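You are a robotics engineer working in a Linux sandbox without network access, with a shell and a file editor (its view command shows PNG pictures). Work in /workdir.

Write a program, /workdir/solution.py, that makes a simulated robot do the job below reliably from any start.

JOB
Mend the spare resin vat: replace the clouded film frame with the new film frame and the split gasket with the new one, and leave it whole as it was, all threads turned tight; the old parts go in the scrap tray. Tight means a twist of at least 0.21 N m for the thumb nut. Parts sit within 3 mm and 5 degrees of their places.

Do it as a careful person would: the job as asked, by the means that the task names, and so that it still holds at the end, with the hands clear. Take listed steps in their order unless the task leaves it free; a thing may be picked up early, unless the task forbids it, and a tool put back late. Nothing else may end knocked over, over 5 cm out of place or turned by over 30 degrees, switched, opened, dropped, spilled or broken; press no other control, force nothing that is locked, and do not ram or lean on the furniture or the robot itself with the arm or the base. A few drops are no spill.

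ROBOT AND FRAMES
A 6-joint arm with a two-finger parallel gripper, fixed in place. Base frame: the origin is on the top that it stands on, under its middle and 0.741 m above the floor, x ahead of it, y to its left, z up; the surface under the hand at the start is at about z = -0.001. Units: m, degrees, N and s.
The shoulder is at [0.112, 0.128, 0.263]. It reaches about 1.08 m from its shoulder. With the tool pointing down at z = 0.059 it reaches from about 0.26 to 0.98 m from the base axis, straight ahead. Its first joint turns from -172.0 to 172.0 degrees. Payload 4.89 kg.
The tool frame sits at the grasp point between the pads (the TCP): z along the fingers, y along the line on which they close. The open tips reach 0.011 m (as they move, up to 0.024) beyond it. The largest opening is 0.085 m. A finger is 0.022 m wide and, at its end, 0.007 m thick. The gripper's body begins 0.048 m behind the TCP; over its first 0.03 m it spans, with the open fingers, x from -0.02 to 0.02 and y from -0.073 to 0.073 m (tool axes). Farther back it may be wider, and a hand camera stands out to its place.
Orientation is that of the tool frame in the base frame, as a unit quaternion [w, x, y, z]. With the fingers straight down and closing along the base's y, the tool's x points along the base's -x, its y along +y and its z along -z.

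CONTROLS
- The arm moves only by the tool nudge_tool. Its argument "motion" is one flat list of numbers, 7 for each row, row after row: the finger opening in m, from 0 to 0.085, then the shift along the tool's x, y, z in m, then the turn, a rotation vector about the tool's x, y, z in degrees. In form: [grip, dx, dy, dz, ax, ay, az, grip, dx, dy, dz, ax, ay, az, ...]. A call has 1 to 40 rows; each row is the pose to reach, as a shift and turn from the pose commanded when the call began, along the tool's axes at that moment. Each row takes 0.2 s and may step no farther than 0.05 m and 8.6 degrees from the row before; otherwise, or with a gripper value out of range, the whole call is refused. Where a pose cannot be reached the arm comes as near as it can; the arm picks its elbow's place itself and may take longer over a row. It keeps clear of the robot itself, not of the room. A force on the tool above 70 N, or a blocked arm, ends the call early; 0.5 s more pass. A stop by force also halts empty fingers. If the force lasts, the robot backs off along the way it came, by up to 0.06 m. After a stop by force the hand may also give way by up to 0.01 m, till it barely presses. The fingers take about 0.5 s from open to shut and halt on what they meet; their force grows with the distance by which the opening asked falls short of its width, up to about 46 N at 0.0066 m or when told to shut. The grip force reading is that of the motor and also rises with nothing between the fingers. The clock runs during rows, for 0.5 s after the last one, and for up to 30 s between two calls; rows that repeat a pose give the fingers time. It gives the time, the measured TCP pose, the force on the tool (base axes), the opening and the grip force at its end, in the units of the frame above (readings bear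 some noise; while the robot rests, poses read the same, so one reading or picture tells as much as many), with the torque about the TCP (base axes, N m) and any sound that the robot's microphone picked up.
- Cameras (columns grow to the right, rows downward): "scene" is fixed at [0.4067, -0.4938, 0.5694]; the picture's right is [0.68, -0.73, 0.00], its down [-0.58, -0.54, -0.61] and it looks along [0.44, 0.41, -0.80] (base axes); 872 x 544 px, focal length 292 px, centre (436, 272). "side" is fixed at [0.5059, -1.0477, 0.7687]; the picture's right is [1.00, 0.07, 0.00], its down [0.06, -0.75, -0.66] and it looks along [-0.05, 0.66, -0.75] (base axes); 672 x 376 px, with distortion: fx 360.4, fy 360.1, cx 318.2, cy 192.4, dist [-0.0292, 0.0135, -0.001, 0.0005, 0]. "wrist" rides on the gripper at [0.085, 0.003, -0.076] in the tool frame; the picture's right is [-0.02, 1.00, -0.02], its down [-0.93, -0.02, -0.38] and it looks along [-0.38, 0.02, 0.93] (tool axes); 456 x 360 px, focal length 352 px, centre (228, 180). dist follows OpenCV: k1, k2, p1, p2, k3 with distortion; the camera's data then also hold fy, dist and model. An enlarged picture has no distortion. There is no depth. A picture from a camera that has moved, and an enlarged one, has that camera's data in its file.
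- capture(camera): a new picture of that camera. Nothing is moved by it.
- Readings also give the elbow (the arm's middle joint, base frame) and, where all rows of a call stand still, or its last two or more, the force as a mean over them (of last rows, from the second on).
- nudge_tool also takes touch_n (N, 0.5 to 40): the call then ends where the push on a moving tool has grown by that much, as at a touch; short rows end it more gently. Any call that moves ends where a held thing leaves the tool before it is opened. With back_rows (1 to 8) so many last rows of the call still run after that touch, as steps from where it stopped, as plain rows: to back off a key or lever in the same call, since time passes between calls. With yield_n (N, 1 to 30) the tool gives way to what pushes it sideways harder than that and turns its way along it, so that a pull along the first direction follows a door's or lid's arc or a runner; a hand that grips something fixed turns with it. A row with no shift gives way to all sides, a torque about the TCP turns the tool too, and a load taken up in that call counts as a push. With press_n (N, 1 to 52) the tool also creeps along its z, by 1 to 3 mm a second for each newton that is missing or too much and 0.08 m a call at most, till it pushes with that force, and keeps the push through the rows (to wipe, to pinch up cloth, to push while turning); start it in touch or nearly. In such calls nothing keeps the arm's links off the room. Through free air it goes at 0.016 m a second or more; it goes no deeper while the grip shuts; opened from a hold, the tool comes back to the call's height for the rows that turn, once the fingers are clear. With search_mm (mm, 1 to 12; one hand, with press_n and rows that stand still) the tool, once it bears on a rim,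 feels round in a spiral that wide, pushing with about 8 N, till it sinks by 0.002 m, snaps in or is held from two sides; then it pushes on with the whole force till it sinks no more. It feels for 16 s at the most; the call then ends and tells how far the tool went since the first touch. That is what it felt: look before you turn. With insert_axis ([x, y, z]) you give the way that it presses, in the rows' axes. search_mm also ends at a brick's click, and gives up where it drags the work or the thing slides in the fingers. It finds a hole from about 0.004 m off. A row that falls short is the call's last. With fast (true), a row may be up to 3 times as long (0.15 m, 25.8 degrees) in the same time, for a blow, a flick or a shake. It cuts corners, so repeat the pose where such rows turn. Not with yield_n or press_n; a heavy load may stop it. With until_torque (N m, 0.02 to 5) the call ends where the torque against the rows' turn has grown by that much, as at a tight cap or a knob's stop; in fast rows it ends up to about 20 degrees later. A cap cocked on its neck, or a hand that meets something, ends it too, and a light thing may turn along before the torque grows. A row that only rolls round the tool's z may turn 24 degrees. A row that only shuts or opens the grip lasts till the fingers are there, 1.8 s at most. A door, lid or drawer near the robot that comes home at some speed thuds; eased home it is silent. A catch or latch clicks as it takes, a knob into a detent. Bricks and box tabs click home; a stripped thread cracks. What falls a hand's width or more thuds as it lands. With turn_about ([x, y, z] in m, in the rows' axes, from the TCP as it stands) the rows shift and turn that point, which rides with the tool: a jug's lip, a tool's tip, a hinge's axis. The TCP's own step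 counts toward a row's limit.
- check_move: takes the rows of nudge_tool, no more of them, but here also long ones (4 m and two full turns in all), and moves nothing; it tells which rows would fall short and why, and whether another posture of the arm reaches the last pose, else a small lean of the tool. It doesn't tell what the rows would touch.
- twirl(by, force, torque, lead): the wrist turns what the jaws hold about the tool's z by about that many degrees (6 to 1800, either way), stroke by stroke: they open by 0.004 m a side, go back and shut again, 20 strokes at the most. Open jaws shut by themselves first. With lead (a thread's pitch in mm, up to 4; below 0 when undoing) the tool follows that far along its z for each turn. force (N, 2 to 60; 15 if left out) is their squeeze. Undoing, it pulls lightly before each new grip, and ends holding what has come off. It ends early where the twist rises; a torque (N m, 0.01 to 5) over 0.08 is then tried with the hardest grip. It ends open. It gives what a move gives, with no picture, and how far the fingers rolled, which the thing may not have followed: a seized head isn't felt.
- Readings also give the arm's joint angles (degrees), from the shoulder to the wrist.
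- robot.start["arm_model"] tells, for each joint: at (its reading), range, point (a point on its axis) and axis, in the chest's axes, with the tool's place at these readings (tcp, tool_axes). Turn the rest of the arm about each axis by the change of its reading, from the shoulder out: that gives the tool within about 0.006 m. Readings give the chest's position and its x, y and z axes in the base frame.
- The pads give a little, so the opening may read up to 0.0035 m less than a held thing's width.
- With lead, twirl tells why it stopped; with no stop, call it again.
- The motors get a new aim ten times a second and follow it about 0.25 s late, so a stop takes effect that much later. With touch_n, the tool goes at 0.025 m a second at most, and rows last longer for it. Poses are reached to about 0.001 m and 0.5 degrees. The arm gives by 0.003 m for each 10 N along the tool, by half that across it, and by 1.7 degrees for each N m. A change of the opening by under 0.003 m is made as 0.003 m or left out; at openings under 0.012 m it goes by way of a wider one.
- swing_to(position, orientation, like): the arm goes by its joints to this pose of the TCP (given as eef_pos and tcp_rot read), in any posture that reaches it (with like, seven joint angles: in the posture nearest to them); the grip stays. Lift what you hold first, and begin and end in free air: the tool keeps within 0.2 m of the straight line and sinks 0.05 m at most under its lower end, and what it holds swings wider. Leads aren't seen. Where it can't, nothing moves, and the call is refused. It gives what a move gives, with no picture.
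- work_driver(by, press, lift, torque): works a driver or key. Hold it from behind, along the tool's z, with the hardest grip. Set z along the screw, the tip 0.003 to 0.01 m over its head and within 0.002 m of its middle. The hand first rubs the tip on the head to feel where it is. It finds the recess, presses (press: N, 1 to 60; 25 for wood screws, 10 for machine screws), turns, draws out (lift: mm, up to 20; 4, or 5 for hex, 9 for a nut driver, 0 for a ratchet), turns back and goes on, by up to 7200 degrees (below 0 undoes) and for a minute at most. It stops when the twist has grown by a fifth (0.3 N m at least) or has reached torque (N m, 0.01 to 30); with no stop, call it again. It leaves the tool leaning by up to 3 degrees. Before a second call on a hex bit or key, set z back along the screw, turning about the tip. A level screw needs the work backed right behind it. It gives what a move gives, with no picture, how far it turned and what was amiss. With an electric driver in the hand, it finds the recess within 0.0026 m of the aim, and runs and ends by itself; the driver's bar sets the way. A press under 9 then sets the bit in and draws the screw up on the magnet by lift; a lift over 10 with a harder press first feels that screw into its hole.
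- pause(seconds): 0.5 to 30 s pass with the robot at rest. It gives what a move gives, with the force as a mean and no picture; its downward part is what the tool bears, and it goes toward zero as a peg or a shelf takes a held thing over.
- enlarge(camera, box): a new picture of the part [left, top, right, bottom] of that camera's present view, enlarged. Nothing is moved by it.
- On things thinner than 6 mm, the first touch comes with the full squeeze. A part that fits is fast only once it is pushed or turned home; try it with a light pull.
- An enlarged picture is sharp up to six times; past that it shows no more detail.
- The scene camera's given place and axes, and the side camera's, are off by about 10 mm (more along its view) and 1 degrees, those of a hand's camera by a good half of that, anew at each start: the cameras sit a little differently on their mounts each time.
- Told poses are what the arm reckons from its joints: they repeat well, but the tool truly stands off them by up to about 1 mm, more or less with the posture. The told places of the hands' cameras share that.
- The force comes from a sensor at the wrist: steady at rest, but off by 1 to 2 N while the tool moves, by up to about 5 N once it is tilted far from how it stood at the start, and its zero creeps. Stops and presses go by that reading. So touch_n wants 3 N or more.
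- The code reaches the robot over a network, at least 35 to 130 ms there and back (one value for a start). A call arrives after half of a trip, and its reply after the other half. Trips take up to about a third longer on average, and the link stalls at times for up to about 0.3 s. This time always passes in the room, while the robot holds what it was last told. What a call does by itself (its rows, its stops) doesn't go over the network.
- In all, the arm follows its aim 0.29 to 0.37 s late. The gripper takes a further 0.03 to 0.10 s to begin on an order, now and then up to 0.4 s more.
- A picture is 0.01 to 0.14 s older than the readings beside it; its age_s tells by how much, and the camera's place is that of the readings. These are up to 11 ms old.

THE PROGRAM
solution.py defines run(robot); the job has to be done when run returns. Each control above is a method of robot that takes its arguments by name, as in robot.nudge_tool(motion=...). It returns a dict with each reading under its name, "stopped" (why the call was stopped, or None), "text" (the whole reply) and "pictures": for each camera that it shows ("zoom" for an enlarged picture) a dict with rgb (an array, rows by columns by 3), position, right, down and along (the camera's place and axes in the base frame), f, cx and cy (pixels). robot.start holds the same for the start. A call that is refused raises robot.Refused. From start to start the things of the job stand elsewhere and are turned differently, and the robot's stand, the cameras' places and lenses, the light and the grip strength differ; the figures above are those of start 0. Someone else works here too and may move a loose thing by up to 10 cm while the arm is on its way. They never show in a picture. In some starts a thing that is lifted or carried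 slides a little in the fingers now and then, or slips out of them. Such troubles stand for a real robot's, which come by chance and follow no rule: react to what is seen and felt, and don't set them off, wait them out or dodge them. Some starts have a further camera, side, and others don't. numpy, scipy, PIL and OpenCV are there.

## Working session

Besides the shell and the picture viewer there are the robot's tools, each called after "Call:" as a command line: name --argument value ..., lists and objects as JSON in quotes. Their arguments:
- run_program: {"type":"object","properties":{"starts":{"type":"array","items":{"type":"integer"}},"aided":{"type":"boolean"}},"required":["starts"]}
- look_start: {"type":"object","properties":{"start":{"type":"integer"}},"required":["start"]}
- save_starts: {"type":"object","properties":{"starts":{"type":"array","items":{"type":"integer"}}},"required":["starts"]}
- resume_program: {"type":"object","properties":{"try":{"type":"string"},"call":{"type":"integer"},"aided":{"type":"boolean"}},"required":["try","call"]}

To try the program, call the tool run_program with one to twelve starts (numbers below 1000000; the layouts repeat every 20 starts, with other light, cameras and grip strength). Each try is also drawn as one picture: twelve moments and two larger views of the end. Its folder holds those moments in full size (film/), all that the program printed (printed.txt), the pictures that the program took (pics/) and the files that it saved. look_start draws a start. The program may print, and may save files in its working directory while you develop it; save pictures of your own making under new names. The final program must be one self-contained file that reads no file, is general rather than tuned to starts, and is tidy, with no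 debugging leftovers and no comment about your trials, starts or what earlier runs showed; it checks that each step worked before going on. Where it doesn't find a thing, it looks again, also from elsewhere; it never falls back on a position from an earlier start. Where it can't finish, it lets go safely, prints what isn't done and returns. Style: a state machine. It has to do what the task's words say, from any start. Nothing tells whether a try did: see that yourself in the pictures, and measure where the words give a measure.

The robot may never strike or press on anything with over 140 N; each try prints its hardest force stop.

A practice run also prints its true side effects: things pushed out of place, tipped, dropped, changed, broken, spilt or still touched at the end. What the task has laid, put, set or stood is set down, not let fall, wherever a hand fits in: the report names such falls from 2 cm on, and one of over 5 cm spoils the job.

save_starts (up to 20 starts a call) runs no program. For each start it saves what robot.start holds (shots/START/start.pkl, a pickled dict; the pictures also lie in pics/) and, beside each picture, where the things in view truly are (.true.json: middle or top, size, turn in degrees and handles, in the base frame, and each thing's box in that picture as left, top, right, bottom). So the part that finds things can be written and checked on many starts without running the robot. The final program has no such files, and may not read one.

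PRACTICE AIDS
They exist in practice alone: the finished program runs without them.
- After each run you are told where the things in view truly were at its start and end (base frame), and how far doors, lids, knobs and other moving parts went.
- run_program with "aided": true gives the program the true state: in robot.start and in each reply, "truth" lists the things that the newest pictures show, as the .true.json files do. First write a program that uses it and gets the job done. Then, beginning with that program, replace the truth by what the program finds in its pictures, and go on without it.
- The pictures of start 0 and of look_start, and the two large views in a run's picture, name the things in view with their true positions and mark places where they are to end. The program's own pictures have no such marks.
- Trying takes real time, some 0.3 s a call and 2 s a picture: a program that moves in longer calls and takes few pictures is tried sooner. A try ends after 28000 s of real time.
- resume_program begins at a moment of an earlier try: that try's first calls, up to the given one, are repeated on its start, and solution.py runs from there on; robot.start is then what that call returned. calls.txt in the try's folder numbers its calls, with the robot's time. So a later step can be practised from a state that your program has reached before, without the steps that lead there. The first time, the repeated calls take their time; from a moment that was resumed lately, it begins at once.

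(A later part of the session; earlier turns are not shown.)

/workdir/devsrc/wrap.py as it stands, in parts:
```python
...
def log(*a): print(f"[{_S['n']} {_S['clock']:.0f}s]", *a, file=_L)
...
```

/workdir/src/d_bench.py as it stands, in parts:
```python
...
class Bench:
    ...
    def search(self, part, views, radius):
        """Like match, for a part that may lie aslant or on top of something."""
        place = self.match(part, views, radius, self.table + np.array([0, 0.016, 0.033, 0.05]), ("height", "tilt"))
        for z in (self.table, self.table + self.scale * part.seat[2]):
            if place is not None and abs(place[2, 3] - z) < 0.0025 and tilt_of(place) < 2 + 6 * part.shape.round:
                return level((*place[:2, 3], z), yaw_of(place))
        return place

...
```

Call:
run_program --starts '[260,261,264,267,262,263,269,271,272,274,275,276]'

```text
start 260: the program ran to its end; ended at 527 s after 398 calls; force stops 0; side effects: none; picture: runs/049_start260/film.png
truly, at the start (base frame, m): vat carrier middle [0.406, -0.241, 0.029], turned 2.0 degrees; new film frame middle [0.244, -0.274, 0.011], turned -25.0 degrees; new gasket middle [0.307, -0.137, 0.016], turned -25.0 degrees; vat body middle [0.406, -0.241, 0.031], turned 2.0 degrees; dust cover middle [0.406, -0.242, 0.054], turned 2.0 degrees; thumb nut middle [0.32, -0.244, 0.056], turned 2.0 degrees; thumb nut middle [0.492, -0.238, 0.056], turned -170.0 degrees; clouded film frame middle [0.406, -0.24, 0.02], turned 2.0 degrees; split gasket middle [0.406, -0.24, 0.023], turned 2.0 degrees; scrap tray top [0.705, -0.563, 0.002], turned -48.0 degrees; leaflet middle [0.589, -0.1, 0.123], turned -43.0 degrees
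truly, at the end (base frame, m): vat carrier middle [0.557, -0.375, 0.029], turned 29.0 degrees; new film frame middle [0.428, -0.477, 0.011], turned 2.0 degrees; new gasket middle [0.423, -0.327, 0.016], turned 2.0 degrees; vat body middle [0.557, -0.375, 0.031], turned 29.0 degrees; dust cover middle [0.322, 0.23, 0.011], turned 2.0 degrees; thumb nut middle [0.482, -0.417, 0.056], turned 29.0 degrees; thumb nut middle [0.633, -0.334, 0.056], turned -143.0 degrees; clouded film frame middle [0.557, -0.374, 0.02], turned 29.0 degrees; split gasket middle [0.557, -0.374, 0.023], turned 29.0 degrees; scrap tray top [0.705, -0.563, 0.002], turned -48.0 degrees; leaflet middle [0.589, -0.1, 0.123], turned -43.0 degrees; scrap tray middle [0.705, -0.563, 0.013], turned -48.0 degrees
Stopped: the new frame is stuck under the vat. Not done: stand the vat free, take the first nut off, take the second nut off, take the body off, scrap the split gasket, scrap the clouded frame, fit the new frame, fit the new gasket, fit the body, tighten the first nut, tighten the second nut, put the vat back, fit the cover, check the work.
['202:the new frame is stuck under the vat', '396:the new frame is stuck under the vat']

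start 261: the program ran to its end; ended at 441 s after 327 calls; force stops 0; side effects: none; picture: runs/049_start261/film.png
truly, at the start (base frame, m): vat carrier middle [0.358, -0.321, 0.028], turned -46.0 degrees; new film frame middle [0.225, -0.282, 0.008], turned -34.0 degrees; new gasket middle [0.309, -0.157, 0.01], turned -34.0 degrees; vat body middle [0.358, -0.321, 0.031], turned -46.0 degrees; dust cover middle [0.358, -0.321, 0.054], turned -46.0 degrees; thumb nut middle [0.297, -0.258, 0.056], turned -46.0 degrees; thumb nut middle [0.42, -0.383, 0.056], turned -30.0 degrees; clouded film frame middle [0.358, -0.321, 0.019], turned -46.0 degrees; split gasket middle [0.358, -0.321, 0.022], turned -46.0 degrees; scrap tray top [0.696, -0.574, 0.002], turned -38.0 degrees
truly, at the end (base frame, m): vat carrier middle [0.48, -0.405, 0.028], turned -26.0 degrees; new film frame middle [0.225, -0.281, 0.008], turned -34.0 degrees; new gasket middle [0.379, -0.267, 0.01], turned -14.0 degrees; vat body middle [0.48, -0.405, 0.03], turned -26.0 degrees; dust cover middle [0.323, -0.451, 0.01], turned -46.0 degrees; thumb nut middle [0.402, -0.366, 0.055], turned -26.0 degrees; thumb nut middle [0.559, -0.444, 0.056], turned -10.0 degrees; clouded film frame middle [0.48, -0.405, 0.019], turned -26.0 degrees; split gasket middle [0.48, -0.405, 0.022], turned -26.0 degrees; scrap tray top [0.696, -0.574, 0.002], turned -38.0 degrees; leaflet middle [0.66, -0.12, 0.136], turned -41.0 degrees
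Stopped: the new gasket is stuck under the vat. Not done: stand the vat free, take the first nut off, take the second nut off, take the body off, scrap the split gasket, scrap the clouded frame, fit the new frame, fit the new gasket, fit the body, tighten the first nut, tighten the second nut, put the vat back, fit the cover, check the work.
['173:the new gasket is stuck under the vat', '325:the new gasket is stuck under the vat']

start 264: the program ran to its end; ended at 358 s after 269 calls; force stops 0; side effects: none; picture: runs/049_start264/film.png
truly, at the start (base frame, m): vat carrier middle [0.189, -0.613, 0.02], turned -34.0 degrees; new film frame middle [0.065, -0.463, 0.002], turned -66.0 degrees; new gasket middle [0.202, -0.402, 0.001], turned -66.0 degrees; vat body middle [0.189, -0.613, 0.023], turned -34.0 degrees; dust cover middle [0.19, -0.613, 0.046], turned -34.0 degrees; thumb nut middle [0.116, -0.564, 0.048], turned -132.0 degrees; thumb nut middle [0.263, -0.663, 0.049], turned 47.0 degrees; clouded film frame middle [0.189, -0.613, 0.011], turned -34.0 degrees; split gasket middle [0.189, -0.613, 0.014], turned -34.0 degrees; scrap tray top [0.2, -0.878, -0.006], turned -92.0 degrees
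truly, at the end (base frame, m): vat carrier middle [0.257, -0.65, 0.02], turned 0.0 degrees; new film frame middle [0.071, -0.592, 0.002], turned -34.0 degrees; new gasket middle [0.202, -0.402, 0.001], turned -66.0 degrees; vat body middle [0.257, -0.65, 0.023], turned 1.0 degrees; dust cover middle [0.417, -0.259, 0.003], turned -34.0 degrees; thumb nut middle [0.168, -0.65, 0.048], turned -98.0 degrees; thumb nut middle [0.345, -0.649, 0.049], turned 81.0 degrees; clouded film frame middle [0.257, -0.65, 0.011], turned 0.0 degrees; split gasket middle [0.257, -0.65, 0.014], turned 0.0 degrees; scrap tray top [0.2, -0.878, -0.006], turned -92.0 degrees; scrap tray middle [0.2, -0.878, 0.006], turned -92.0 degrees
Stopped: the new frame is stuck under the vat. Not done: stand the vat free, take the first nut off, take the second nut off, take the body off, scrap the split gasket, scrap the clouded frame, fit the new frame, fit the new gasket, fit the body, tighten the first nut, tighten the second nut, put the vat back, fit the cover, check the work.
['158:the new frame is stuck under the vat', '267:the new frame is stuck under the vat']

start 267: the program ran to its end; ended at 611 s after 450 calls; force stops 0; side effects: none; picture: runs/049_start267/film.png
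truly, at the start (base frame, m): vat carrier middle [0.344, -0.841, 0.034], turned 43.0 degrees; new film frame middle [0.293, -0.821, 0.009], turned 89.0 degrees; new gasket middle [0.113, -0.826, 0.008], turned 90.0 degrees; vat body middle [0.344, -0.84, 0.038], turned 43.0 degrees; dust cover middle [0.343, -0.84, 0.061], turned 43.0 degrees; thumb nut middle [0.279, -0.9, 0.061], turned -114.0 degrees; thumb nut middle [0.405, -0.781, 0.065], turned 47.0 degrees; clouded film frame middle [0.346, -0.841, 0.028], turned 43.0 degrees; split gasket middle [0.345, -0.841, 0.03], turned 43.0 degrees; scrap tray top [0.237, -0.434, 0.002], turned -104.0 degrees; leaflet middle [-0.104, -0.616, 0.141], turned 86.0 degrees; scrap tray middle [0.237, -0.434, 0.014], turned -104.0 degrees
truly, at the end (base frame, m): vat carrier middle [0.146, -0.647, 0.031], turned 0.0 degrees; new film frame middle [0.123, -0.619, 0.009], turned 32.0 degrees; new gasket middle [0.113, -0.826, 0.008], turned 90.0 degrees; vat body middle [0.147, -0.646, 0.038], turned 0.0 degrees; dust cover middle [0.369, -0.206, 0.01], turned 83.0 degrees; thumb nut middle [0.059, -0.646, 0.061], turned -149.0 degrees; thumb nut middle [0.232, -0.644, 0.063], turned 93.0 degrees; clouded film frame middle [0.147, -0.648, 0.027], turned 0.0 degrees; split gasket middle [0.147, -0.647, 0.03], turned 0.0 degrees; scrap tray top [0.24, -0.405, 0.002], turned -106.0 degrees
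Stopped: the new frame is not to be seen. Not done: stand the vat free, take the first nut off, take the second nut off, take the body off, scrap the split gasket, scrap the clouded frame, fit the new frame, fit the new gasket, fit the body, tighten the first nut, tighten the second nut, put the vat back, fit the cover, check the work.
['242:the new frame is not to be seen', '296:the new frame is not to be seen', '350:the new frame is not to be seen', '404:the new frame is not to be seen', '448:the new frame is not to be seen']

start 262: the program ran to its end; ended at 1154 s after 926 calls; force stops 0; side effects: none; picture: runs/049_start262/film.png
truly, at the start (base frame, m): vat carrier middle [0.287, 0.6, 0.025], turned -99.0 degrees; new film frame middle [0.339, 0.765, 0.004], turned -111.0 degrees; new gasket middle [0.478, 0.711, 0.004], turned -111.0 degrees; vat body middle [0.287, 0.6, 0.027], turned -99.0 degrees; dust cover middle [0.287, 0.599, 0.051], turned -99.0 degrees; thumb nut middle [0.301, 0.687, 0.054], turned -99.0 degrees; thumb nut middle [0.273, 0.512, 0.052], turned 57.0 degrees; clouded film frame middle [0.287, 0.6, 0.016], turned -99.0 degrees; split gasket middle [0.287, 0.6, 0.019], turned -99.0 degrees; scrap tray top [0.051, 0.353, -0.002], turned -139.0 degrees; leaflet middle [0.44, 0.318, 0.118], turned -123.0 degrees
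truly, at the end (base frame, m): vat carrier middle [0.284, 0.599, 0.024], turned -98.0 degrees; new film frame middle [0.284, 0.598, 0.015], turned -98.0 degrees; new gasket middle [0.284, 0.599, 0.017], turned -98.0 degrees; vat body middle [0.284, 0.599, 0.026], turned -98.0 degrees; dust cover middle [0.285, 0.599, 0.049], turned -98.0 degrees; thumb nut middle [0.296, 0.686, 0.051], turned -65.0 degrees; thumb nut middle [0.272, 0.511, 0.051], turned -81.0 degrees; clouded film frame middle [0.091, 0.305, 0.008], turned -139.0 degrees; split gasket middle [0.01, 0.397, 0.008], turned 41.0 degrees; scrap tray top [0.051, 0.353, -0.002], turned -139.0 degrees; scrap tray middle [0.051, 0.353, 0.01], turned -139.0 degrees
The vat is mended.
['704:the fingers did not get the thumb nut']

start 263: the program ran to its end; ended at 1202 s after 775 calls; force stops 0; side effects: none; picture: runs/049_start263/film.png
truly, at the start (base frame, m): vat carrier middle [0.518, 0.029, 0.03], turned 10.0 degrees; new film frame middle [0.372, 0.051, 0.009], turned 3.0 degrees; new gasket middle [0.363, 0.201, 0.009], turned 3.0 degrees; vat body middle [0.518, 0.029, 0.032], turned 10.0 degrees; dust cover middle [0.518, 0.029, 0.056], turned 10.0 degrees; thumb nut middle [0.428, 0.013, 0.06], turned 167.0 degrees; thumb nut middle [0.608, 0.044, 0.059], turned -29.0 degrees; clouded film frame middle [0.518, 0.029, 0.02], turned 10.0 degrees; split gasket middle [0.518, 0.029, 0.023], turned 10.0 degrees; scrap tray top [0.879, 0.179, 0.002], turned 4.0 degrees
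truly, at the end (base frame, m): vat carrier middle [0.518, 0.029, 0.029], turned 10.0 degrees; new film frame middle [0.519, 0.03, 0.019], turned 9.0 degrees; new gasket middle [0.519, 0.029, 0.022], turned 10.0 degrees; vat body middle [0.518, 0.029, 0.031], turned 10.0 degrees; dust cover middle [0.517, 0.03, 0.055], turned 10.0 degrees; thumb nut middle [0.428, 0.014, 0.057], turned 7.0 degrees; thumb nut middle [0.608, 0.044, 0.057], turned 163.0 degrees; clouded film frame middle [0.874, 0.244, 0.012], turned 4.0 degrees; split gasket middle [0.883, 0.117, 0.012], turned 4.0 degrees; scrap tray top [0.88, 0.179, 0.002], turned 4.0 degrees; scrap tray middle [0.88, 0.179, 0.012], turned 4.0 degrees
The vat is mended.

start 269: the program ran to its end; ended at 1211 s after 809 calls; force stops 0; side effects: none; picture: runs/049_start269/film.png
truly, at the start (base frame, m): vat carrier middle [0.768, 0.007, 0.023], turned 154.0 degrees; new film frame middle [0.884, -0.065, 0.003], turned 162.0 degrees; new gasket middle [0.856, -0.204, 0.003], turned 172.0 degrees; vat body middle [0.768, 0.007, 0.025], turned 154.0 degrees; dust cover middle [0.767, 0.007, 0.048], turned 154.0 degrees; thumb nut middle [0.845, -0.031, 0.05], turned -60.0 degrees; thumb nut middle [0.689, 0.045, 0.05], turned 75.0 degrees; clouded film frame middle [0.768, 0.007, 0.014], turned 154.0 degrees; split gasket middle [0.768, 0.007, 0.017], turned 154.0 degrees; scrap tray top [0.397, -0.065, -0.004], turned -98.0 degrees; scrap tray middle [0.397, -0.065, 0.007], turned -98.0 degrees
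truly, at the end (base frame, m): vat carrier middle [0.766, 0.009, 0.022], turned 154.0 degrees; new film frame middle [0.767, 0.009, 0.013], turned 154.0 degrees; new gasket middle [0.766, 0.008, 0.016], turned 154.0 degrees; vat body middle [0.766, 0.008, 0.024], turned 154.0 degrees; dust cover middle [0.765, 0.008, 0.047], turned 154.0 degrees; thumb nut middle [0.844, -0.03, 0.049], turned -45.0 degrees; thumb nut middle [0.688, 0.047, 0.049], turned -167.0 degrees; clouded film frame middle [0.336, -0.058, 0.006], turned -98.0 degrees; split gasket middle [0.455, -0.074, 0.006], turned -97.0 degrees; scrap tray top [0.396, -0.065, -0.004], turned -98.0 degrees; scrap tray middle [0.396, -0.065, 0.007], turned -98.0 degrees
The vat is mended.
['441:the fingers did not get the new frame']

start 271: the program ran to its end; ended at 1355 s after 852 calls; force stops 0; side effects: none; picture: runs/049_start271/film.png
truly, at the start (base frame, m): vat carrier middle [0.323, 0.08, 0.039], turned -28.0 degrees; new film frame middle [0.312, 0.129, 0.01], turned 10.0 degrees; new gasket middle [0.287, 0.277, 0.01], turned 9.0 degrees; vat body middle [0.324, 0.08, 0.043], turned -27.0 degrees; dust cover middle [0.325, 0.081, 0.067], turned -28.0 degrees; thumb nut middle [0.242, 0.125, 0.066], turned 35.0 degrees; thumb nut middle [0.404, 0.039, 0.072], turned -28.0 degrees; clouded film frame middle [0.324, 0.079, 0.031], turned -27.0 degrees; split gasket middle [0.324, 0.079, 0.034], turned -27.0 degrees; scrap tray top [0.817, 0.278, 0.003], turned -5.0 degrees
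truly, at the end (base frame, m): vat carrier middle [0.324, 0.08, 0.03], turned -28.0 degrees; new film frame middle [0.324, 0.08, 0.021], turned 152.0 degrees; new gasket middle [0.324, 0.08, 0.024], turned -28.0 degrees; vat body middle [0.324, 0.08, 0.032], turned -28.0 degrees; dust cover middle [0.323, 0.079, 0.057], turned -28.0 degrees; thumb nut middle [0.242, 0.123, 0.059], turned 81.0 degrees; thumb nut middle [0.405, 0.038, 0.059], turned -59.0 degrees; clouded film frame middle [0.821, 0.342, 0.014], turned 175.0 degrees; split gasket middle [0.811, 0.216, 0.014], turned -5.0 degrees; scrap tray top [0.817, 0.278, 0.003], turned -5.0 degrees; scrap tray middle [0.817, 0.278, 0.014], turned -5.0 degrees
The vat is mended.

start 272: the program ran to its end; ended at 1294 s after 1051 calls; force stops 0; side effects: none; picture: runs/049_start272/film.png
truly, at the start (base frame, m): vat carrier middle [0.182, 0.399, 0.036], turned 59.0 degrees; new film frame middle [0.128, 0.284, 0.015], turned 63.0 degrees; new gasket middle [-0.006, 0.352, 0.011], turned 60.0 degrees; vat body middle [0.181, 0.399, 0.038], turned 59.0 degrees; dust cover middle [0.179, 0.401, 0.061], turned 59.0 degrees; thumb nut middle [0.134, 0.323, 0.065], turned 24.0 degrees; thumb nut middle [0.226, 0.478, 0.064], turned -64.0 degrees; clouded film frame middle [0.182, 0.399, 0.026], turned 59.0 degrees; split gasket middle [0.182, 0.399, 0.029], turned 59.0 degrees; scrap tray top [0.449, 0.762, 0.004], turned 37.0 degrees; leaflet middle [0.083, 0.824, 0.128], turned 59.0 degrees; scrap tray middle [0.449, 0.762, 0.016], turned 37.0 degrees
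truly, at the end (base frame, m): vat carrier middle [0.173, 0.412, 0.031], turned 60.0 degrees; new film frame middle [0.174, 0.412, 0.021], turned 60.0 degrees; new gasket middle [0.173, 0.411, 0.024], turned 60.0 degrees; vat body middle [0.173, 0.411, 0.033], turned 60.0 degrees; dust cover middle [0.173, 0.411, 0.057], turned 61.0 degrees; thumb nut middle [0.128, 0.333, 0.059], turned -98.0 degrees; thumb nut middle [0.218, 0.49, 0.059], turned -131.0 degrees; clouded film frame middle [0.486, 0.714, 0.015], turned -143.0 degrees; split gasket middle [0.41, 0.813, 0.015], turned 37.0 degrees; scrap tray top [0.449, 0.762, 0.004], turned 37.0 degrees; scrap tray middle [0.449, 0.762, 0.016], turned 37.0 degrees
The vat is mended.

start 274: the program ran to its end; ended at 1069 s after 726 calls; force stops 0; side effects: none; picture: runs/049_start274/film.png
truly, at the start (base frame, m): vat carrier middle [0.63, 0.144, 0.027], turned 168.0 degrees; new film frame middle [0.918, 0.033, 0.008], turned 170.0 degrees; new gasket middle [0.891, -0.115, 0.008], turned 170.0 degrees; vat body middle [0.63, 0.144, 0.029], turned 168.0 degrees; dust cover middle [0.63, 0.144, 0.053], turned 168.0 degrees; thumb nut middle [0.716, 0.126, 0.054], turned 168.0 degrees; thumb nut middle [0.544, 0.161, 0.055], turned 3.0 degrees; clouded film frame middle [0.63, 0.144, 0.018], turned 168.0 degrees; split gasket middle [0.63, 0.144, 0.021], turned 168.0 degrees; scrap tray top [0.311, 0.107, 0.002], turned 168.0 degrees; scrap tray middle [0.311, 0.107, 0.013], turned 168.0 degrees; leaflet middle [0.606, -0.259, 0.139], turned 168.0 degrees
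truly, at the end (base frame, m): vat carrier middle [0.628, 0.142, 0.027], turned 167.0 degrees; new film frame middle [0.629, 0.141, 0.018], turned 168.0 degrees; new gasket middle [0.628, 0.142, 0.021], turned 167.0 degrees; vat body middle [0.628, 0.141, 0.029], turned 167.0 degrees; dust cover middle [0.628, 0.141, 0.053], turned 168.0 degrees; thumb nut middle [0.714, 0.122, 0.054], turned -112.0 degrees; thumb nut middle [0.542, 0.161, 0.054], turned 106.0 degrees; clouded film frame middle [0.322, 0.164, 0.012], turned 168.0 degrees; split gasket middle [0.296, 0.047, 0.012], turned 168.0 degrees; scrap tray top [0.31, 0.107, 0.002], turned 168.0 degrees; scrap tray middle [0.31, 0.107, 0.013], turned 168.0 degrees
The vat is mended.
['391:stopped in row 9: the held thing left the tool; th']

start 275: the program ran to its end; ended at 1286 s after 822 calls; force stops 0; side effects: none; picture: runs/049_start275/film.png
truly, at the start (base frame, m): vat carrier middle [0.359, -0.758, 0.037], turned 94.0 degrees; new film frame middle [0.3, -0.806, 0.008], turned 99.0 degrees; new gasket middle [0.152, -0.83, 0.008], turned 99.0 degrees; vat body middle [0.359, -0.759, 0.041], turned 94.0 degrees; dust cover middle [0.359, -0.757, 0.066], turned 94.0 degrees; thumb nut middle [0.366, -0.851, 0.076], turned 24.0 degrees; thumb nut middle [0.353, -0.661, 0.06], turned -178.0 degrees; clouded film frame middle [0.359, -0.76, 0.028], turned 94.0 degrees; split gasket middle [0.359, -0.759, 0.031], turned 94.0 degrees; scrap tray top [0.262, -0.444, 0.001], turned -56.0 degrees
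truly, at the end (base frame, m): vat carrier middle [0.36, -0.757, 0.029], turned 92.0 degrees; new film frame middle [0.359, -0.757, 0.019], turned 93.0 degrees; new gasket middle [0.36, -0.757, 0.022], turned 93.0 degrees; vat body middle [0.359, -0.757, 0.032], turned 93.0 degrees; dust cover middle [0.359, -0.757, 0.057], turned 93.0 degrees; thumb nut middle [0.364, -0.852, 0.059], turned -44.0 degrees; thumb nut middle [0.355, -0.661, 0.059], turned 155.0 degrees; clouded film frame middle [0.207, -0.481, 0.012], turned -56.0 degrees; split gasket middle [0.317, -0.409, 0.012], turned 124.0 degrees; scrap tray top [0.262, -0.444, 0.001], turned -56.0 degrees; leaflet middle [-0.081, -0.565, 0.128], turned 97.0 degrees; scrap tray middle [0.262, -0.444, 0.012], turned -56.0 degrees
The vat is mended.

start 276: the program ran to its end; ended at 1370 s after 1024 calls; force stops 0; side effects: none; picture: runs/049_start276/film.png
truly, at the start (base frame, m): vat carrier middle [0.11, 0.731, 0.031], turned -121.0 degrees; new film frame middle [0.263, 0.953, 0.01], turned -133.0 degrees; new gasket middle [0.372, 0.85, 0.01], turned -133.0 degrees; vat body middle [0.11, 0.731, 0.034], turned -121.0 degrees; dust cover middle [0.11, 0.731, 0.059], turned -121.0 degrees; thumb nut middle [0.16, 0.812, 0.062], turned -142.0 degrees; thumb nut middle [0.061, 0.649, 0.061], turned -121.0 degrees; clouded film frame middle [0.11, 0.731, 0.021], turned -121.0 degrees; split gasket middle [0.11, 0.731, 0.024], turned -121.0 degrees; scrap tray top [0.002, 0.372, 0.003], turned -127.0 degrees; leaflet middle [0.435, 0.549, 0.133], turned -121.0 degrees
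truly, at the end (base frame, m): vat carrier middle [0.111, 0.728, 0.031], turned -121.0 degrees; new film frame middle [0.111, 0.727, 0.021], turned -121.0 degrees; new gasket middle [0.111, 0.728, 0.024], turned -121.0 degrees; vat body middle [0.112, 0.728, 0.033], turned -121.0 degrees; dust cover middle [0.111, 0.729, 0.059], turned -121.0 degrees; thumb nut middle [0.161, 0.809, 0.061], turned -113.0 degrees; thumb nut middle [0.062, 0.646, 0.061], turned -93.0 degrees; clouded film frame middle [-0.049, 0.409, 0.014], turned -127.0 degrees; split gasket middle [0.055, 0.331, 0.014], turned -127.0 degrees; scrap tray top [0.002, 0.372, 0.003], turned -127.0 degrees; scrap tray middle [0.002, 0.372, 0.014], turned -127.0 degrees
The vat is mended.
['566:stopped in row 13: the held thing left the tool; t', '803:the fingers did not get the thumb nut']
```

```bash
cd /workdir && cp -r src src_049; cat tmp/ov.py; echo ------; cat tmp/x17.py; pip list 2>/dev/null | head -40
```

```text
from dev import *
ims=[]
for n in (0,1,4,7):
    T=layout(n); s=true_s(T)
    c=T['vat carrier']; C=level(c['centre'],c['yaw'])
    im=np.full((420,460,3),255,np.uint8); k=1000
    P=lambda p:tuple(np.round((apply(inverse(C),p)[:2]*(1,-1))*k+(230,210)).astype(int).tolist())
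    print(n,'s',round(s,3),'carrier',c['centre'],c['yaw'],'tilt',c['tilt'],c['foot_top_z'])
    for nm,sh,col in(('vat carrier',CARRIER,(0,0,0)),('new film frame',NEW_FRAME,(0,80,255)),('new gasket',NEW_GASKET,(255,60,0))):
        t=T[nm]; F=level(t['centre'],t['yaw'])
        for q in apply(F,s*sh.points): cv2.circle(im,P(q),1,col,-1)
        if sh is not CARRIER:
            for x in(1,-1): cv2.circle(im,P(apply(F,(s*x*STUD_X,0,0))),4,col,1)
            f=apply(inverse(F)@C,s*FEET)[:,:2]/s*1000
            print('    ',nm,t['centre'],t['yaw'],'tilt',t['tilt'],t['foot_top_z'],[tuple(x.round(1).tolist()) for x in f if abs(x[0])<112 and abs(x[1])<66])
    for q in apply(C,s*FEET): cv2.circle(im,P(q),6,(0,0,0),1)
    cv2.putText(im,str(n),(5,25),0,.9,(0,0,0),2); ims.append(im)
sheet(ims,4)
------
def EXTRA(job):
    b,arm,h=job.bench,job.arm,job.hand
    job.states=job.states[:2]; job.run()
    b.find_vat(b.trapped())
    def feet(part): return apply(inverse(part.place)@b.carrier.place,b.scale*FEET)[:,:2]/b.scale
    bars=NEW_FRAME.solids[0]
    part=max(b.trapped(),key=lambda p:bars.depth(feet(p)).max())
    foot=max([f for f in feet(part) if abs(f[0])<90],key=bars.depth)
    def truth(tag):
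        F=arm.reading['contact_force'],arm.reading['wrist_torque'][2]
        job.robot.capture(camera='wrist'); job.robot.capture(camera='scene')
        c,t=_T['vat carrier'][0],_T[_N.get(part.name,part.name)][0]
        rel=apply(inverse(level(t['centre'],t['yaw']))@level(c['centre'],c['yaw']),b.scale*FEET)[:,:2]/b.scale
        log('REL',tag,(min(rel,key=lambda f:np.linalg.norm(np.abs(f)-np.abs(foot)))*1000).round(0).tolist(),t['yaw']-c['yaw'],c['tilt'],t['tilt'],F)
    tabs=[(s*part.hold[0],s*TAB_Y,.005) for s in (1,-1)]
    tabs=[t for t in tabs if b.room_from([b.carrier],apply(part.place,b.scale*np.array(t)))>.01]
    grip,_=h.plan(part,[(0,part.place)],h.grips(part,tabs)); h.take(part,grip,.007)
    P=raised(arm.aim@inverse(grip),.001); d=np.array([0,-np.sign(foot[1]),0])
    truth('start')
    try:
        for k in range(120):
            arm.reading=job.robot.nudge_tool(motion=arm.rows([P@pose(d*(.002+.0005*(k+t/40)))@grip for t in range(1,41)]))
            arm.aim=P@pose(d*(.002+.0005*(k+1)))@grip
            if arm.reading['stopped']: raise Setback(arm.reading['stopped'])
            if k%10==9: truth(k)
    except Setback as e: log('REL SETBACK',e)
    h.let_go(); truth('end')
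```

```bash
cd /workdir && ./py tmp/ov.py; grep -h REL runs/048*/log.txt | cut -c1-150; ./lg 048_start4 400 410 | cut -c1-220; ls runs | grep 048
```

```text
0 s 0.965 carrier [0.406, -0.241, 0.029] 2.0 tilt 1 [-0.001, 0.06]
     new film frame [0.244, -0.274, 0.011] -25.0 tilt 1 [-0.001, 0.023] [(75.4, 15.2)]
     new gasket [0.307, -0.137, 0.016] -25.0 tilt 4 [-0.002, 0.034] [(31.7, -53.8)]
1 s 0.986 carrier [0.358, -0.32, 0.028] -46.0 tilt 0 [-0.002, 0.059]
     new film frame [0.225, -0.281, 0.008] -34.0 tilt 0 [-0.002, 0.018] [(30.8, 14.5)]
     new gasket [0.309, -0.157, 0.01] -34.0 tilt 1 [-0.002, 0.023] [(50.9, -41.6)]
4 s 0.995 carrier [0.189, -0.613, 0.02] -34.0 tilt 0 [-0.01, 0.05]
     new film frame [0.065, -0.463, 0.002] -66.0 tilt 1 [-0.01, 0.014] [(81.9, 43.7)]
     new gasket [0.202, -0.402, 0.001] -66.0 tilt 0 [-0.01, 0.011] []
7 s 0.975 carrier [0.343, -0.841, 0.034] 43.0 tilt 4 [-0.003, 0.07]
     new film frame [0.292, -0.821, 0.009] 89.0 tilt 1 [-0.002, 0.02] [(-50.3, 49.7)]
     new gasket [0.112, -0.826, 0.008] 90.0 tilt 0 [-0.002, 0.018] []
[123 131s] REL start [51.0, -41.0] 12.0 0 1 ([-0.2, -0.9, 0.8], 0.09)
[135 218s] REL 9 [50.0, -42.0] 11.0 0 1 ([-1.2, -4.4, -0.1], -0.19)
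[147 304s] REL 19 [51.0, -42.0] 12.0 0 1 ([-0.9, -3.8, -0.1], -0.31)
[159 391s] REL 29 [50.0, -43.0] 12.0 0 1 ([-2.3, -3.7, 0.0], -0.42)
[171 478s] REL 39 [51.0, -42.0] 12.0 0 1 ([-1.1, -4.3, -0.1], -0.59)
[183 565s] REL 49 [50.0, -42.0] 12.0 0 1 ([-3.6, -5.9, -0.3], -0.69)
[195 652s] REL 59 [50.0, -42.0] 12.0 0 1 ([-3.7, -4.7, 0.2], -0.69)
[207 738s] REL 69 [50.0, -42.0] 12.0 0 1 ([-3.4, -5.8, 0.2], -0.71)
[219 825s] REL 79 [50.0, -44.0] 12.0 0 1 ([-3.2, -6.1, 0.1], -0.71)
[231 912s] REL 89 [51.0, -42.0] 13.0 0 1 ([-3.7, -4.7, -0.6], -0.75)
[243 999s] REL 99 [51.0, -42.0] 13.0 0 1 ([-3.2, -5.4, 0.1], -0.72)
[255 1086s] REL 109 [50.0, -42.0] 13.0 0 1 ([-4.0, -5.3, -0.1], -0.76)
[267 1173s] REL 119 [51.0, -42.0] 12.0 0 1 ([-4.2, -3.0, 0.1], -0.8)
[271 1176s] REL end [51.0, -42.0] 12.0 1 1 ([0.5, 0.9, -0.1], -0.03)
[117 139s] REL start [-50.0, 50.0] 46.0 4 1 ([0.1, -2.0, 0.0], 0.02)
[129 227s] REL 9 [-50.0, 57.0] 33.0 4 1 ([-2.6, 2.0, 7.3], -0.04)
[141 314s] REL 19 [-49.0, 57.0] 32.0 4 0 ([-8.7, 4.9, 7.8], -0.08)
[153 402s] REL 29 [-49.0, 57.0] 31.0 4 0 ([-4.0, -1.3, 5.4], -0.14)
[165 490s] REL 39 [-49.0, 57.0] 31.0 4 0 ([-9.9, 2.1, 8.2], -0.24)
[177 578s] REL 49 [-50.0, 57.0] 30.0 4 0 ([-8.9, -1.7, 7.7], -0.25)
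[189 666s] REL 59 [-49.0, 56.0] 29.0 4 0 ([-10.4, -0.5, 12.2], -0.18)
[201 754s] REL 69 [-51.0, 57.0] 28.0 4 0 ([-10.9, -0.1, 11.8], -0.16)
[213 842s] REL 79 [-50.0, 57.0] 28.0 4 0 ([-11.4, -0.8, 11.2], -0.16)
[225 929s] REL 89 [-50.0, 56.0] 27.0 4 0 ([-11.1, 2.8, 11.0], -0.19)
[237 1017s] REL 99 [-52.0, 56.0] 26.0 4 0 ([-10.5, -1.2, 10.4], -0.29)
[249 1105s] REL 109 [-51.0, 56.0] 26.0 4 0 ([-10.7, -2.4, 9.5], -0.25)
[261 1192s] REL 119 [-50.0, 57.0] 27.0 4 0 ([-10.8, 0.4, 10.7], -0.16)
[127 128s] REL start [83.0, 45.0] -32.0 0 1 ([1.4, -0.3, 0.2], 0.06)
[139 215s] REL 9 [82.0, 44.0] -33.0 0 1 ([3.4, -0.6, -3.5], 0.28)
[151 301s] REL 19 [82.0, 44.0] -34.0 0 1 ([4.0, -0.6, -3.7], 0.34)
[163 388s] REL 29 [82.0, 45.0] -35.0 0 1 ([4.1, -1.0, -3.8], 0.36)
[175 475s] REL 39 [81.0, 44.0] -36.0 0 1 ([5.3, -1.1, -3.3], 0.39)
[187 562s] REL 49 [82.0, 46.0] -37.0 0 1 ([4.8, -1.5, -3.1], 0.37)
[199 648s] REL 59 [82.0, 46.0] -38.0 0 1 ([3.5, -0.6, -3.4], 0.35)
[211 735s] REL 69 [81.0, 46.0] -40.0 0 1 ([3.7, 0.0, -1.2], 0.34)
[223 822s] REL 79 [82.0, 45.0] -40.0 0 1 ([6.4, -1.8, -1.7], 0.42)
[235 908s] REL 89 [83.0, 45.0] -41.0 0 1 ([5.9, -1.2, -1.3], 0.41)
[247 995s] REL 99 [82.0, 46.0] -42.0 0 1 ([6.6, -1.3, -0.8], 0.45)
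[259 1082s] REL 109 [83.0, 46.0] -43.0 0 1 ([5.1, 0.1, -0.4], 0.45)
[271 1168s] REL 119 [82.0, 47.0] -44.0 0 1 ([6.0, 0.5, -0.6], 0.48)
[275 1172s] REL end [83.0, 47.0] -44.0 0 1 ([-0.1, 1.3, -0.2], 0.0)
048_start101
048_start107
048_start4
```

View /workdir/tmp/m.png

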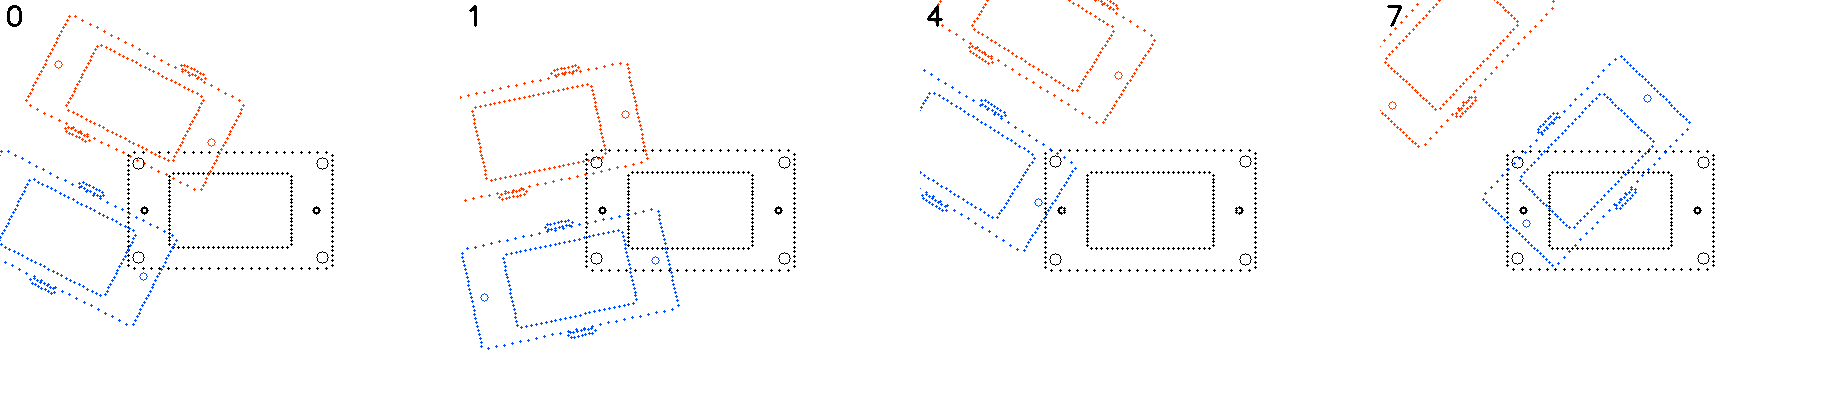

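```bash
cd /workdir && cat lg; ./lg 048_start107 105 132 | cut -c1-230; echo; grep -v '^\[[0-9]* [0-9]*s\]     \.\|fit \|spot ' runs/049_start267/log.txt | cut -c1-200 | head -40
```

```text
#!/bin/bash
# lg run from to [grep]
awk -v a=$2 -v b=$3 '{ if (match($0,/^\[[0-9]+/)) n=substr($0,2,RLENGTH-1)+0; if (n>=a && n<=b) print }' runs/$1/log.txt | grep -E "${4:-.}" | sed 's/stopped in row \([0-9]*\): the force on the tool changed.*/TOUCH r\1/; s/  */ /g' | cut -c1-${W:-210}
[105 128s] . n 22 [0.2888, -0.8354, 0.1956] j6 82.1 F [0.1, -0.2, -0.1] T [0.03, 0.04, 0.0] w 0.0851 
[106 130s] . n 2 [0.2884, -0.838, 0.1956] j6 97.2 F [1.0, 0.2, -0.2] T [-0.02, 0.16, 0.01] w 0.0851 
[107 130s] spot blue [(0.48, '(292.6,-821.4,-1.5 y88.0 t0.0)')]
[107 130s] fit blue 2 (292.4,-821.5,-1.5 y89.3 t0.0) scale [0.9715 0.9715] sup 0.82
[107 130s] fit blue 2 (292.4,-821.5,-1.5 y89.3 t0.0) scale [0.9715 0.9715] sup 0.82
[107 130s] found new frame (292.4,-821.5,-1.5 y89.3 t0.0) ERR [-0.6 -0.5 -0.3] yaw 0.3 truetilt 1
[109 130s] plan new frame grip (0.0,54.4,29.4 y0.0 t0.0) goal (292.4,-821.5,-1.5 y89.3 t0.0) strain [0.0, 0.0]
[111 133s] . n 12 [0.238, -0.8208, 0.1055] j6 3.8 F [0.6, -0.4, 0.2] T [0.07, 0.09, 0.02] w 0.0147 
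[112 134s] . n 2 [0.2378, -0.8211, 0.0581] j6 3.8 F [0.3, -0.9, 0.1] T [0.12, 0.06, 0.01] w 0.0147 
[113 136s] . p 0 {'seconds': 0.5} [0.2378, -0.8212, 0.0582] j6 3.8 F [0.55, -0.69, 0.11] T [0.09, 0.07, 0.01] w 0.0147 
[114 138s] . n 8 {'touch_n': 6} [0.2387, -0.8207, 0.0283] j6 3.9 F [0.9, -0.3, -0.2] T [0.06, 0.12, 0.01] w 0.0147 
[115 139s] . n 1 [0.2384, -0.8206, 0.0285] j6 3.9 F [0.01, -0.11, 0.79] T [0.14, 0.36, 0.02] w 0.0048 
[117 139s] REL start [-50.0, 50.0] 46.0 4 1 ([0.1, -2.0, 0.0], 0.02)
[118 148s] . n 40 [0.2401, -0.8207, 0.0286] j6 4.0 F [-0.82, -0.11, -2.45] T [0.0, 0.3, 0.04] w 0.0048 
[119 157s] . n 40 [0.2411, -0.8203, 0.0306] j6 4.0 F [1.26, 3.6, 4.1] T [0.22, 0.17, 0.03] w 0.0048 
[120 165s] . n 40 [0.2409, -0.8205, 0.0307] j6 4.3 F [-1.55, 2.01, 3.67] T [-0.02, 0.21, -0.13] w 0.0048 
[121 174s] . n 40 [0.2417, -0.8204, 0.0319] j6 4.4 F [0.68, 2.91, 8.57] T [0.41, 0.19, -0.24] w 0.0048 
[122 183s] . n 40 [0.2426, -0.8201, 0.0313] j6 4.4 F [0.3, 3.8, 8.57] T [0.41, 0.21, -0.18] w 0.0048 
[123 192s] . n 40 [0.2428, -0.8201, 0.0313] j6 4.4 F [-0.47, 2.97, 7.01] T [0.36, 0.25, -0.14] w 0.0048 
[124 200s] . n 40 [0.2429, -0.8203, 0.0313] j6 4.3 F [-2.55, 1.55, 6.75] T [0.22, 0.22, -0.09] w 0.0048 
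[125 209s] . n 40 [0.243, -0.8203, 0.0313] j6 4.4 F [-2.2, 1.02, 6.6] T [0.25, 0.21, -0.09] w 0.0048 
[126 218s] . n 40 [0.2431, -0.8203, 0.0315] j6 4.3 F [-2.45, 1.38, 6.66] T [0.38, 0.17, -0.07] w 0.0048 
[127 227s] . n 40 [0.2433, -0.8205, 0.0315] j6 4.3 F [-2.6, 1.57, 6.7] T [0.33, 0.2, -0.04] w 0.0048 
[129 227s] REL 9 [-50.0, 57.0] 33.0 4 1 ([-2.6, 2.0, 7.3], -0.04)
[130 236s] . n 40 [0.2436, -0.8205, 0.0315] j6 4.4 F [-4.09, 0.1, 6.37] T [-0.07, 0.31, -0.03] w 0.0048 
[131 244s] . n 40 [0.2439, -0.8204, 0.0314] j6 4.4 F [-4.36, 0.23, 6.45] T [0.24, 0.25, -0.05] w 0.0048 
[132 253s] . n 40 [0.2443, -0.8206, 0.0314] j6 4.4 F [-5.5, 3.28, 7.04] T [0.27, 0.27, -0.03] w 0.0048 

[0 0s] STATE look the bench over
[67 58s]  survey s 0.9786 table -0.0024 E (-2.1,-5.5,-1.0 y-0.1 t0.5) leaflet [-0.0801 -0.6497  0.1468] [] [] 
      carrier (344.9,-839.3,5.3 y43.6 t1.6)  
      dust cover (343.9,-839.9,47.4 y43.6 t1.6)  
      new frame (293.2,-821.7,-2.4 y89.4 t0.0)  
      new gasket (112.5,-826.8,-2.4 y89.6 t0.0) 
[67 58s] STATE take the cover off
[76 77s]  found dust cover (343.6,-839.7,47.6 y43.7 t1.9) 
[78 77s]  plan dust cover grip (0.0,0.0,36.7 y0.0 t0.0) goal (368.9,-206.5,-2.4 y83.7 t0.0) strain [0.0, 0.0]
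[89 99s]  lowered dust cover 0.3
[91 101s] STATE stand the vat free
[97 110s]  found vat body (345.4,-840.6,19.0 y43.5 t2.7) 
[104 119s]  found new frame (293.3,-821.3,-2.4 y89.3 t0.0) 
[106 119s]  plan new frame grip (0.0,54.8,29.4 y0.0 t0.0) goal (293.3,-821.3,-2.4 y89.3 t0.0) strain [0.0, 0.0]
[144 200s]  found vat body (353.6,-811.1,19.0 y58.5 t5.0) 
[164 226s]  found new frame (316.2,-815.2,-2.4 y90.9 t0.0) 
[166 226s]  plan vat body grip (-44.0,-40.6,42.1 y0.0 t0.0) goal (143.9,-646.5,13.2 y-1.5 t0.0) strain [np.float64(0.63), 0.0]
[218 302s]  found vat body (147.2,-648.0,18.6 y0.5 t6.4) 
[242 334s] SETBACK free_vat the new frame is not to be seen
[242 334s] RECOVER
[244 337s] STATE stand the vat free
[272 374s]  found vat body (147.3,-648.1,18.5 y0.5 t6.4) 
[296 406s] SETBACK free_vat the new frame is not to be seen
[296 406s] RECOVER
[298 409s] STATE stand the vat free
[326 446s]  found vat body (147.1,-648.1,18.6 y0.4 t6.3) 
[350 478s] SETBACK free_vat the new frame is not to be seen
[350 478s] RECOVER
[352 481s] STATE stand the vat free
[380 519s]  found vat body (147.1,-648.1,18.9 y0.5 t6.3) 
[404 551s] SETBACK free_vat the new frame is not to be seen
[404 551s] RECOVER
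[406 554s] STATE stand the vat free
[424 576s]  found vat body (147.2,-648.0,18.5 y0.5 t6.4) 
[448 608s] SETBACK free_vat the new frame is not to be seen
[448 608s] RECOVER
```

```bash
cd /workdir && python3 - <<'E'
import glob,re
n=0
for f in sorted(glob.glob('runs/0[2-4]*/log.txt')):
    r=int(f[5:8])
    if r not in (28,29,33,34,46,47,49): continue
    L=open(f).read().split('\n'); n+=1
    st=''
    for i,l in enumerate(L):
        if 'STATE' in l: st=l.split('STATE')[1]
        if 'SETBACK' in l and ('left the tool' in l or 'slipped' in l):
            prev=[x for x in L[:i] if '    . n' in x][-1]
            z=re.search(r'\[([-\d.]+), ([-\d.]+), ([-\d.]+)\] j6',prev).groups()
            nx=[x for x in L[i+1:] if ' found ' in x or 'SETBACK' in x][:1]
            print(f[5:-8],st,z,re.sub(r'\s+',' ',nx[0])[:90] if nx else '')
print(n)
E
```

```text
028_start14  take the body off ('0.6199', '0.1023', '0.1097') [262 381s] found vat body (627.7,142.5,13.6 y167.6 t0.0) ERR [-1.3 -0.5 0.8] yaw -0.4 true
028_start14  fit the new frame ('0.682', '0.1887', '0.1068') [367 532s] found new frame (765.5,106.7,37.9 y-176.2 t20.9) ERR [-1.4 -0.4 0.5] yaw -0.2 t
028_start5  take the body off ('0.5971', '0.036', '0.1123') [280 401s] found vat body (579.3,-63.6,3.7 y170.0 t16.1) ERR [ 1. -0.1 -1.8] yaw 0.0 truet
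033_start43  tighten the first nut ('0.469', '-0.0364', '0.0587') [524 765s] found vat body (608.5,38.4,13.6 y9.2 t0.0) 
033_start45  fit the new gasket ('0.5123', '-0.1216', '0.1005') [455 626s] found new gasket (512.1,-23.7,37.8 y33.0 t9.1) 
033_start45  fit the new gasket ('0.4278', '0.0249', '0.0711') [509 698s] found new frame (555.9,-123.2,1.8 y170.6 t0.0) 
033_start49  take the body off ('0.6683', '0.0042', '0.0858') [333 468s] found vat body (684.8,39.2,8.7 y154.4 t0.0) 
033_start52  free the new parts ('0.2487', '0.4613', '0.076') [843 1131s] found carrier (309.9,480.5,0.2 y77.8 t1.1) 
033_start52  fit the new frame ('0.2809', '0.352', '0.0964') [926 1256s] found carrier (228.2,518.9,-0.6 y81.2 t1.8) 
034_start71  fit the cover ('0.08', '0.3836', '0.0989') [730 1034s] found vat body (323.9,79.4,15.7 y152.1 t0.0) 
034_start71  fit the cover ('0.1744', '0.3382', '0.119') [799 1088s] found dust cover (116.0,367.7,-0.8 y150.5 t0.0) 
034_start72  free the new parts ('0.1777', '0.5892', '0.0603') [707 885s] found carrier (226.2,634.5,9.4 y96.4 t5.3) 
034_start72  free the new parts ('0.181', '0.5845', '0.0369') [739 933s] found carrier (222.2,635.9,5.0 y99.1 t4.7) 
034_start72  fit the new frame ('0.1945', '0.5126', '0.0633') [850 1023s] SETBACK put_on stopped in row 7: the held thing left the tool; the commanded p
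034_start72  fit the new frame ('0.1945', '0.5126', '0.0633') [896 1053s] found new frame (251.5,522.4,7.3 y103.3 t4.2) 
034_start72  fit the new frame ('0.0059', '0.4841', '0.1118') [937 1078s] SETBACK put_on stopped in row 13: the held thing left the tool; the commanded 
034_start72  fit the new frame ('0.0059', '0.4841', '0.1118') [957 1102s] found new frame (81.9,538.5,1.2 y171.0 t0.0) 
034_start78  fit the body ('0.2794', '-0.5529', '0.0791') [498 647s] found new gasket (119.4,-627.3,9.3 y120.5 t0.0) 
047_start148  fit the new gasket ('0.2555', '-0.2303', '0.0505') [472 656s] found new frame (313.8,-538.5,-0.7 y-47.5 t0.0) 
047_start154  fit the new gasket ('0.9393', '-0.0678', '0.0601') [459 653s] found new frame (629.3,144.4,7.2 y168.6 t0.3) 
047_start154  fit the new gasket ('0.9003', '-0.0315', '0.0937') [522 742s] found new frame (629.0,144.4,7.2 y168.6 t0.3) 
047_start154  tighten the second nut ('0.6175', '0.2245', '0.1029') [756 1106s] SETBACK recover the thumb nut is not to be seen
047_start175  stand the vat free ('0.3495', '-0.7511', '0.0945') [263 271s] found vat body (372.8,-729.9,24.5 y94.6 t6.8) 
047_start195  take the cover off ('0.4316', '-0.5907', '0.1186') [113 139s] found dust cover (448.1,-637.6,0.4 y120.3 t9.0) 
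047_start195  fit the new frame ('0.2409', '-0.8203', '0.0687') [526 809s] found carrier (410.9,-650.2,-4.9 y95.7 t0.0) 
049_start274  fit the new frame ('0.9086', '-0.0218', '0.061') [400 563s] found carrier (628.9,142.3,-3.7 y168.4 t0.0) 
049_start276  fit the new frame ('0.3034', '0.9083', '0.0785') [575 714s] found carrier (111.6,729.1,-2.3 y58.6 t0.0) 
78
```

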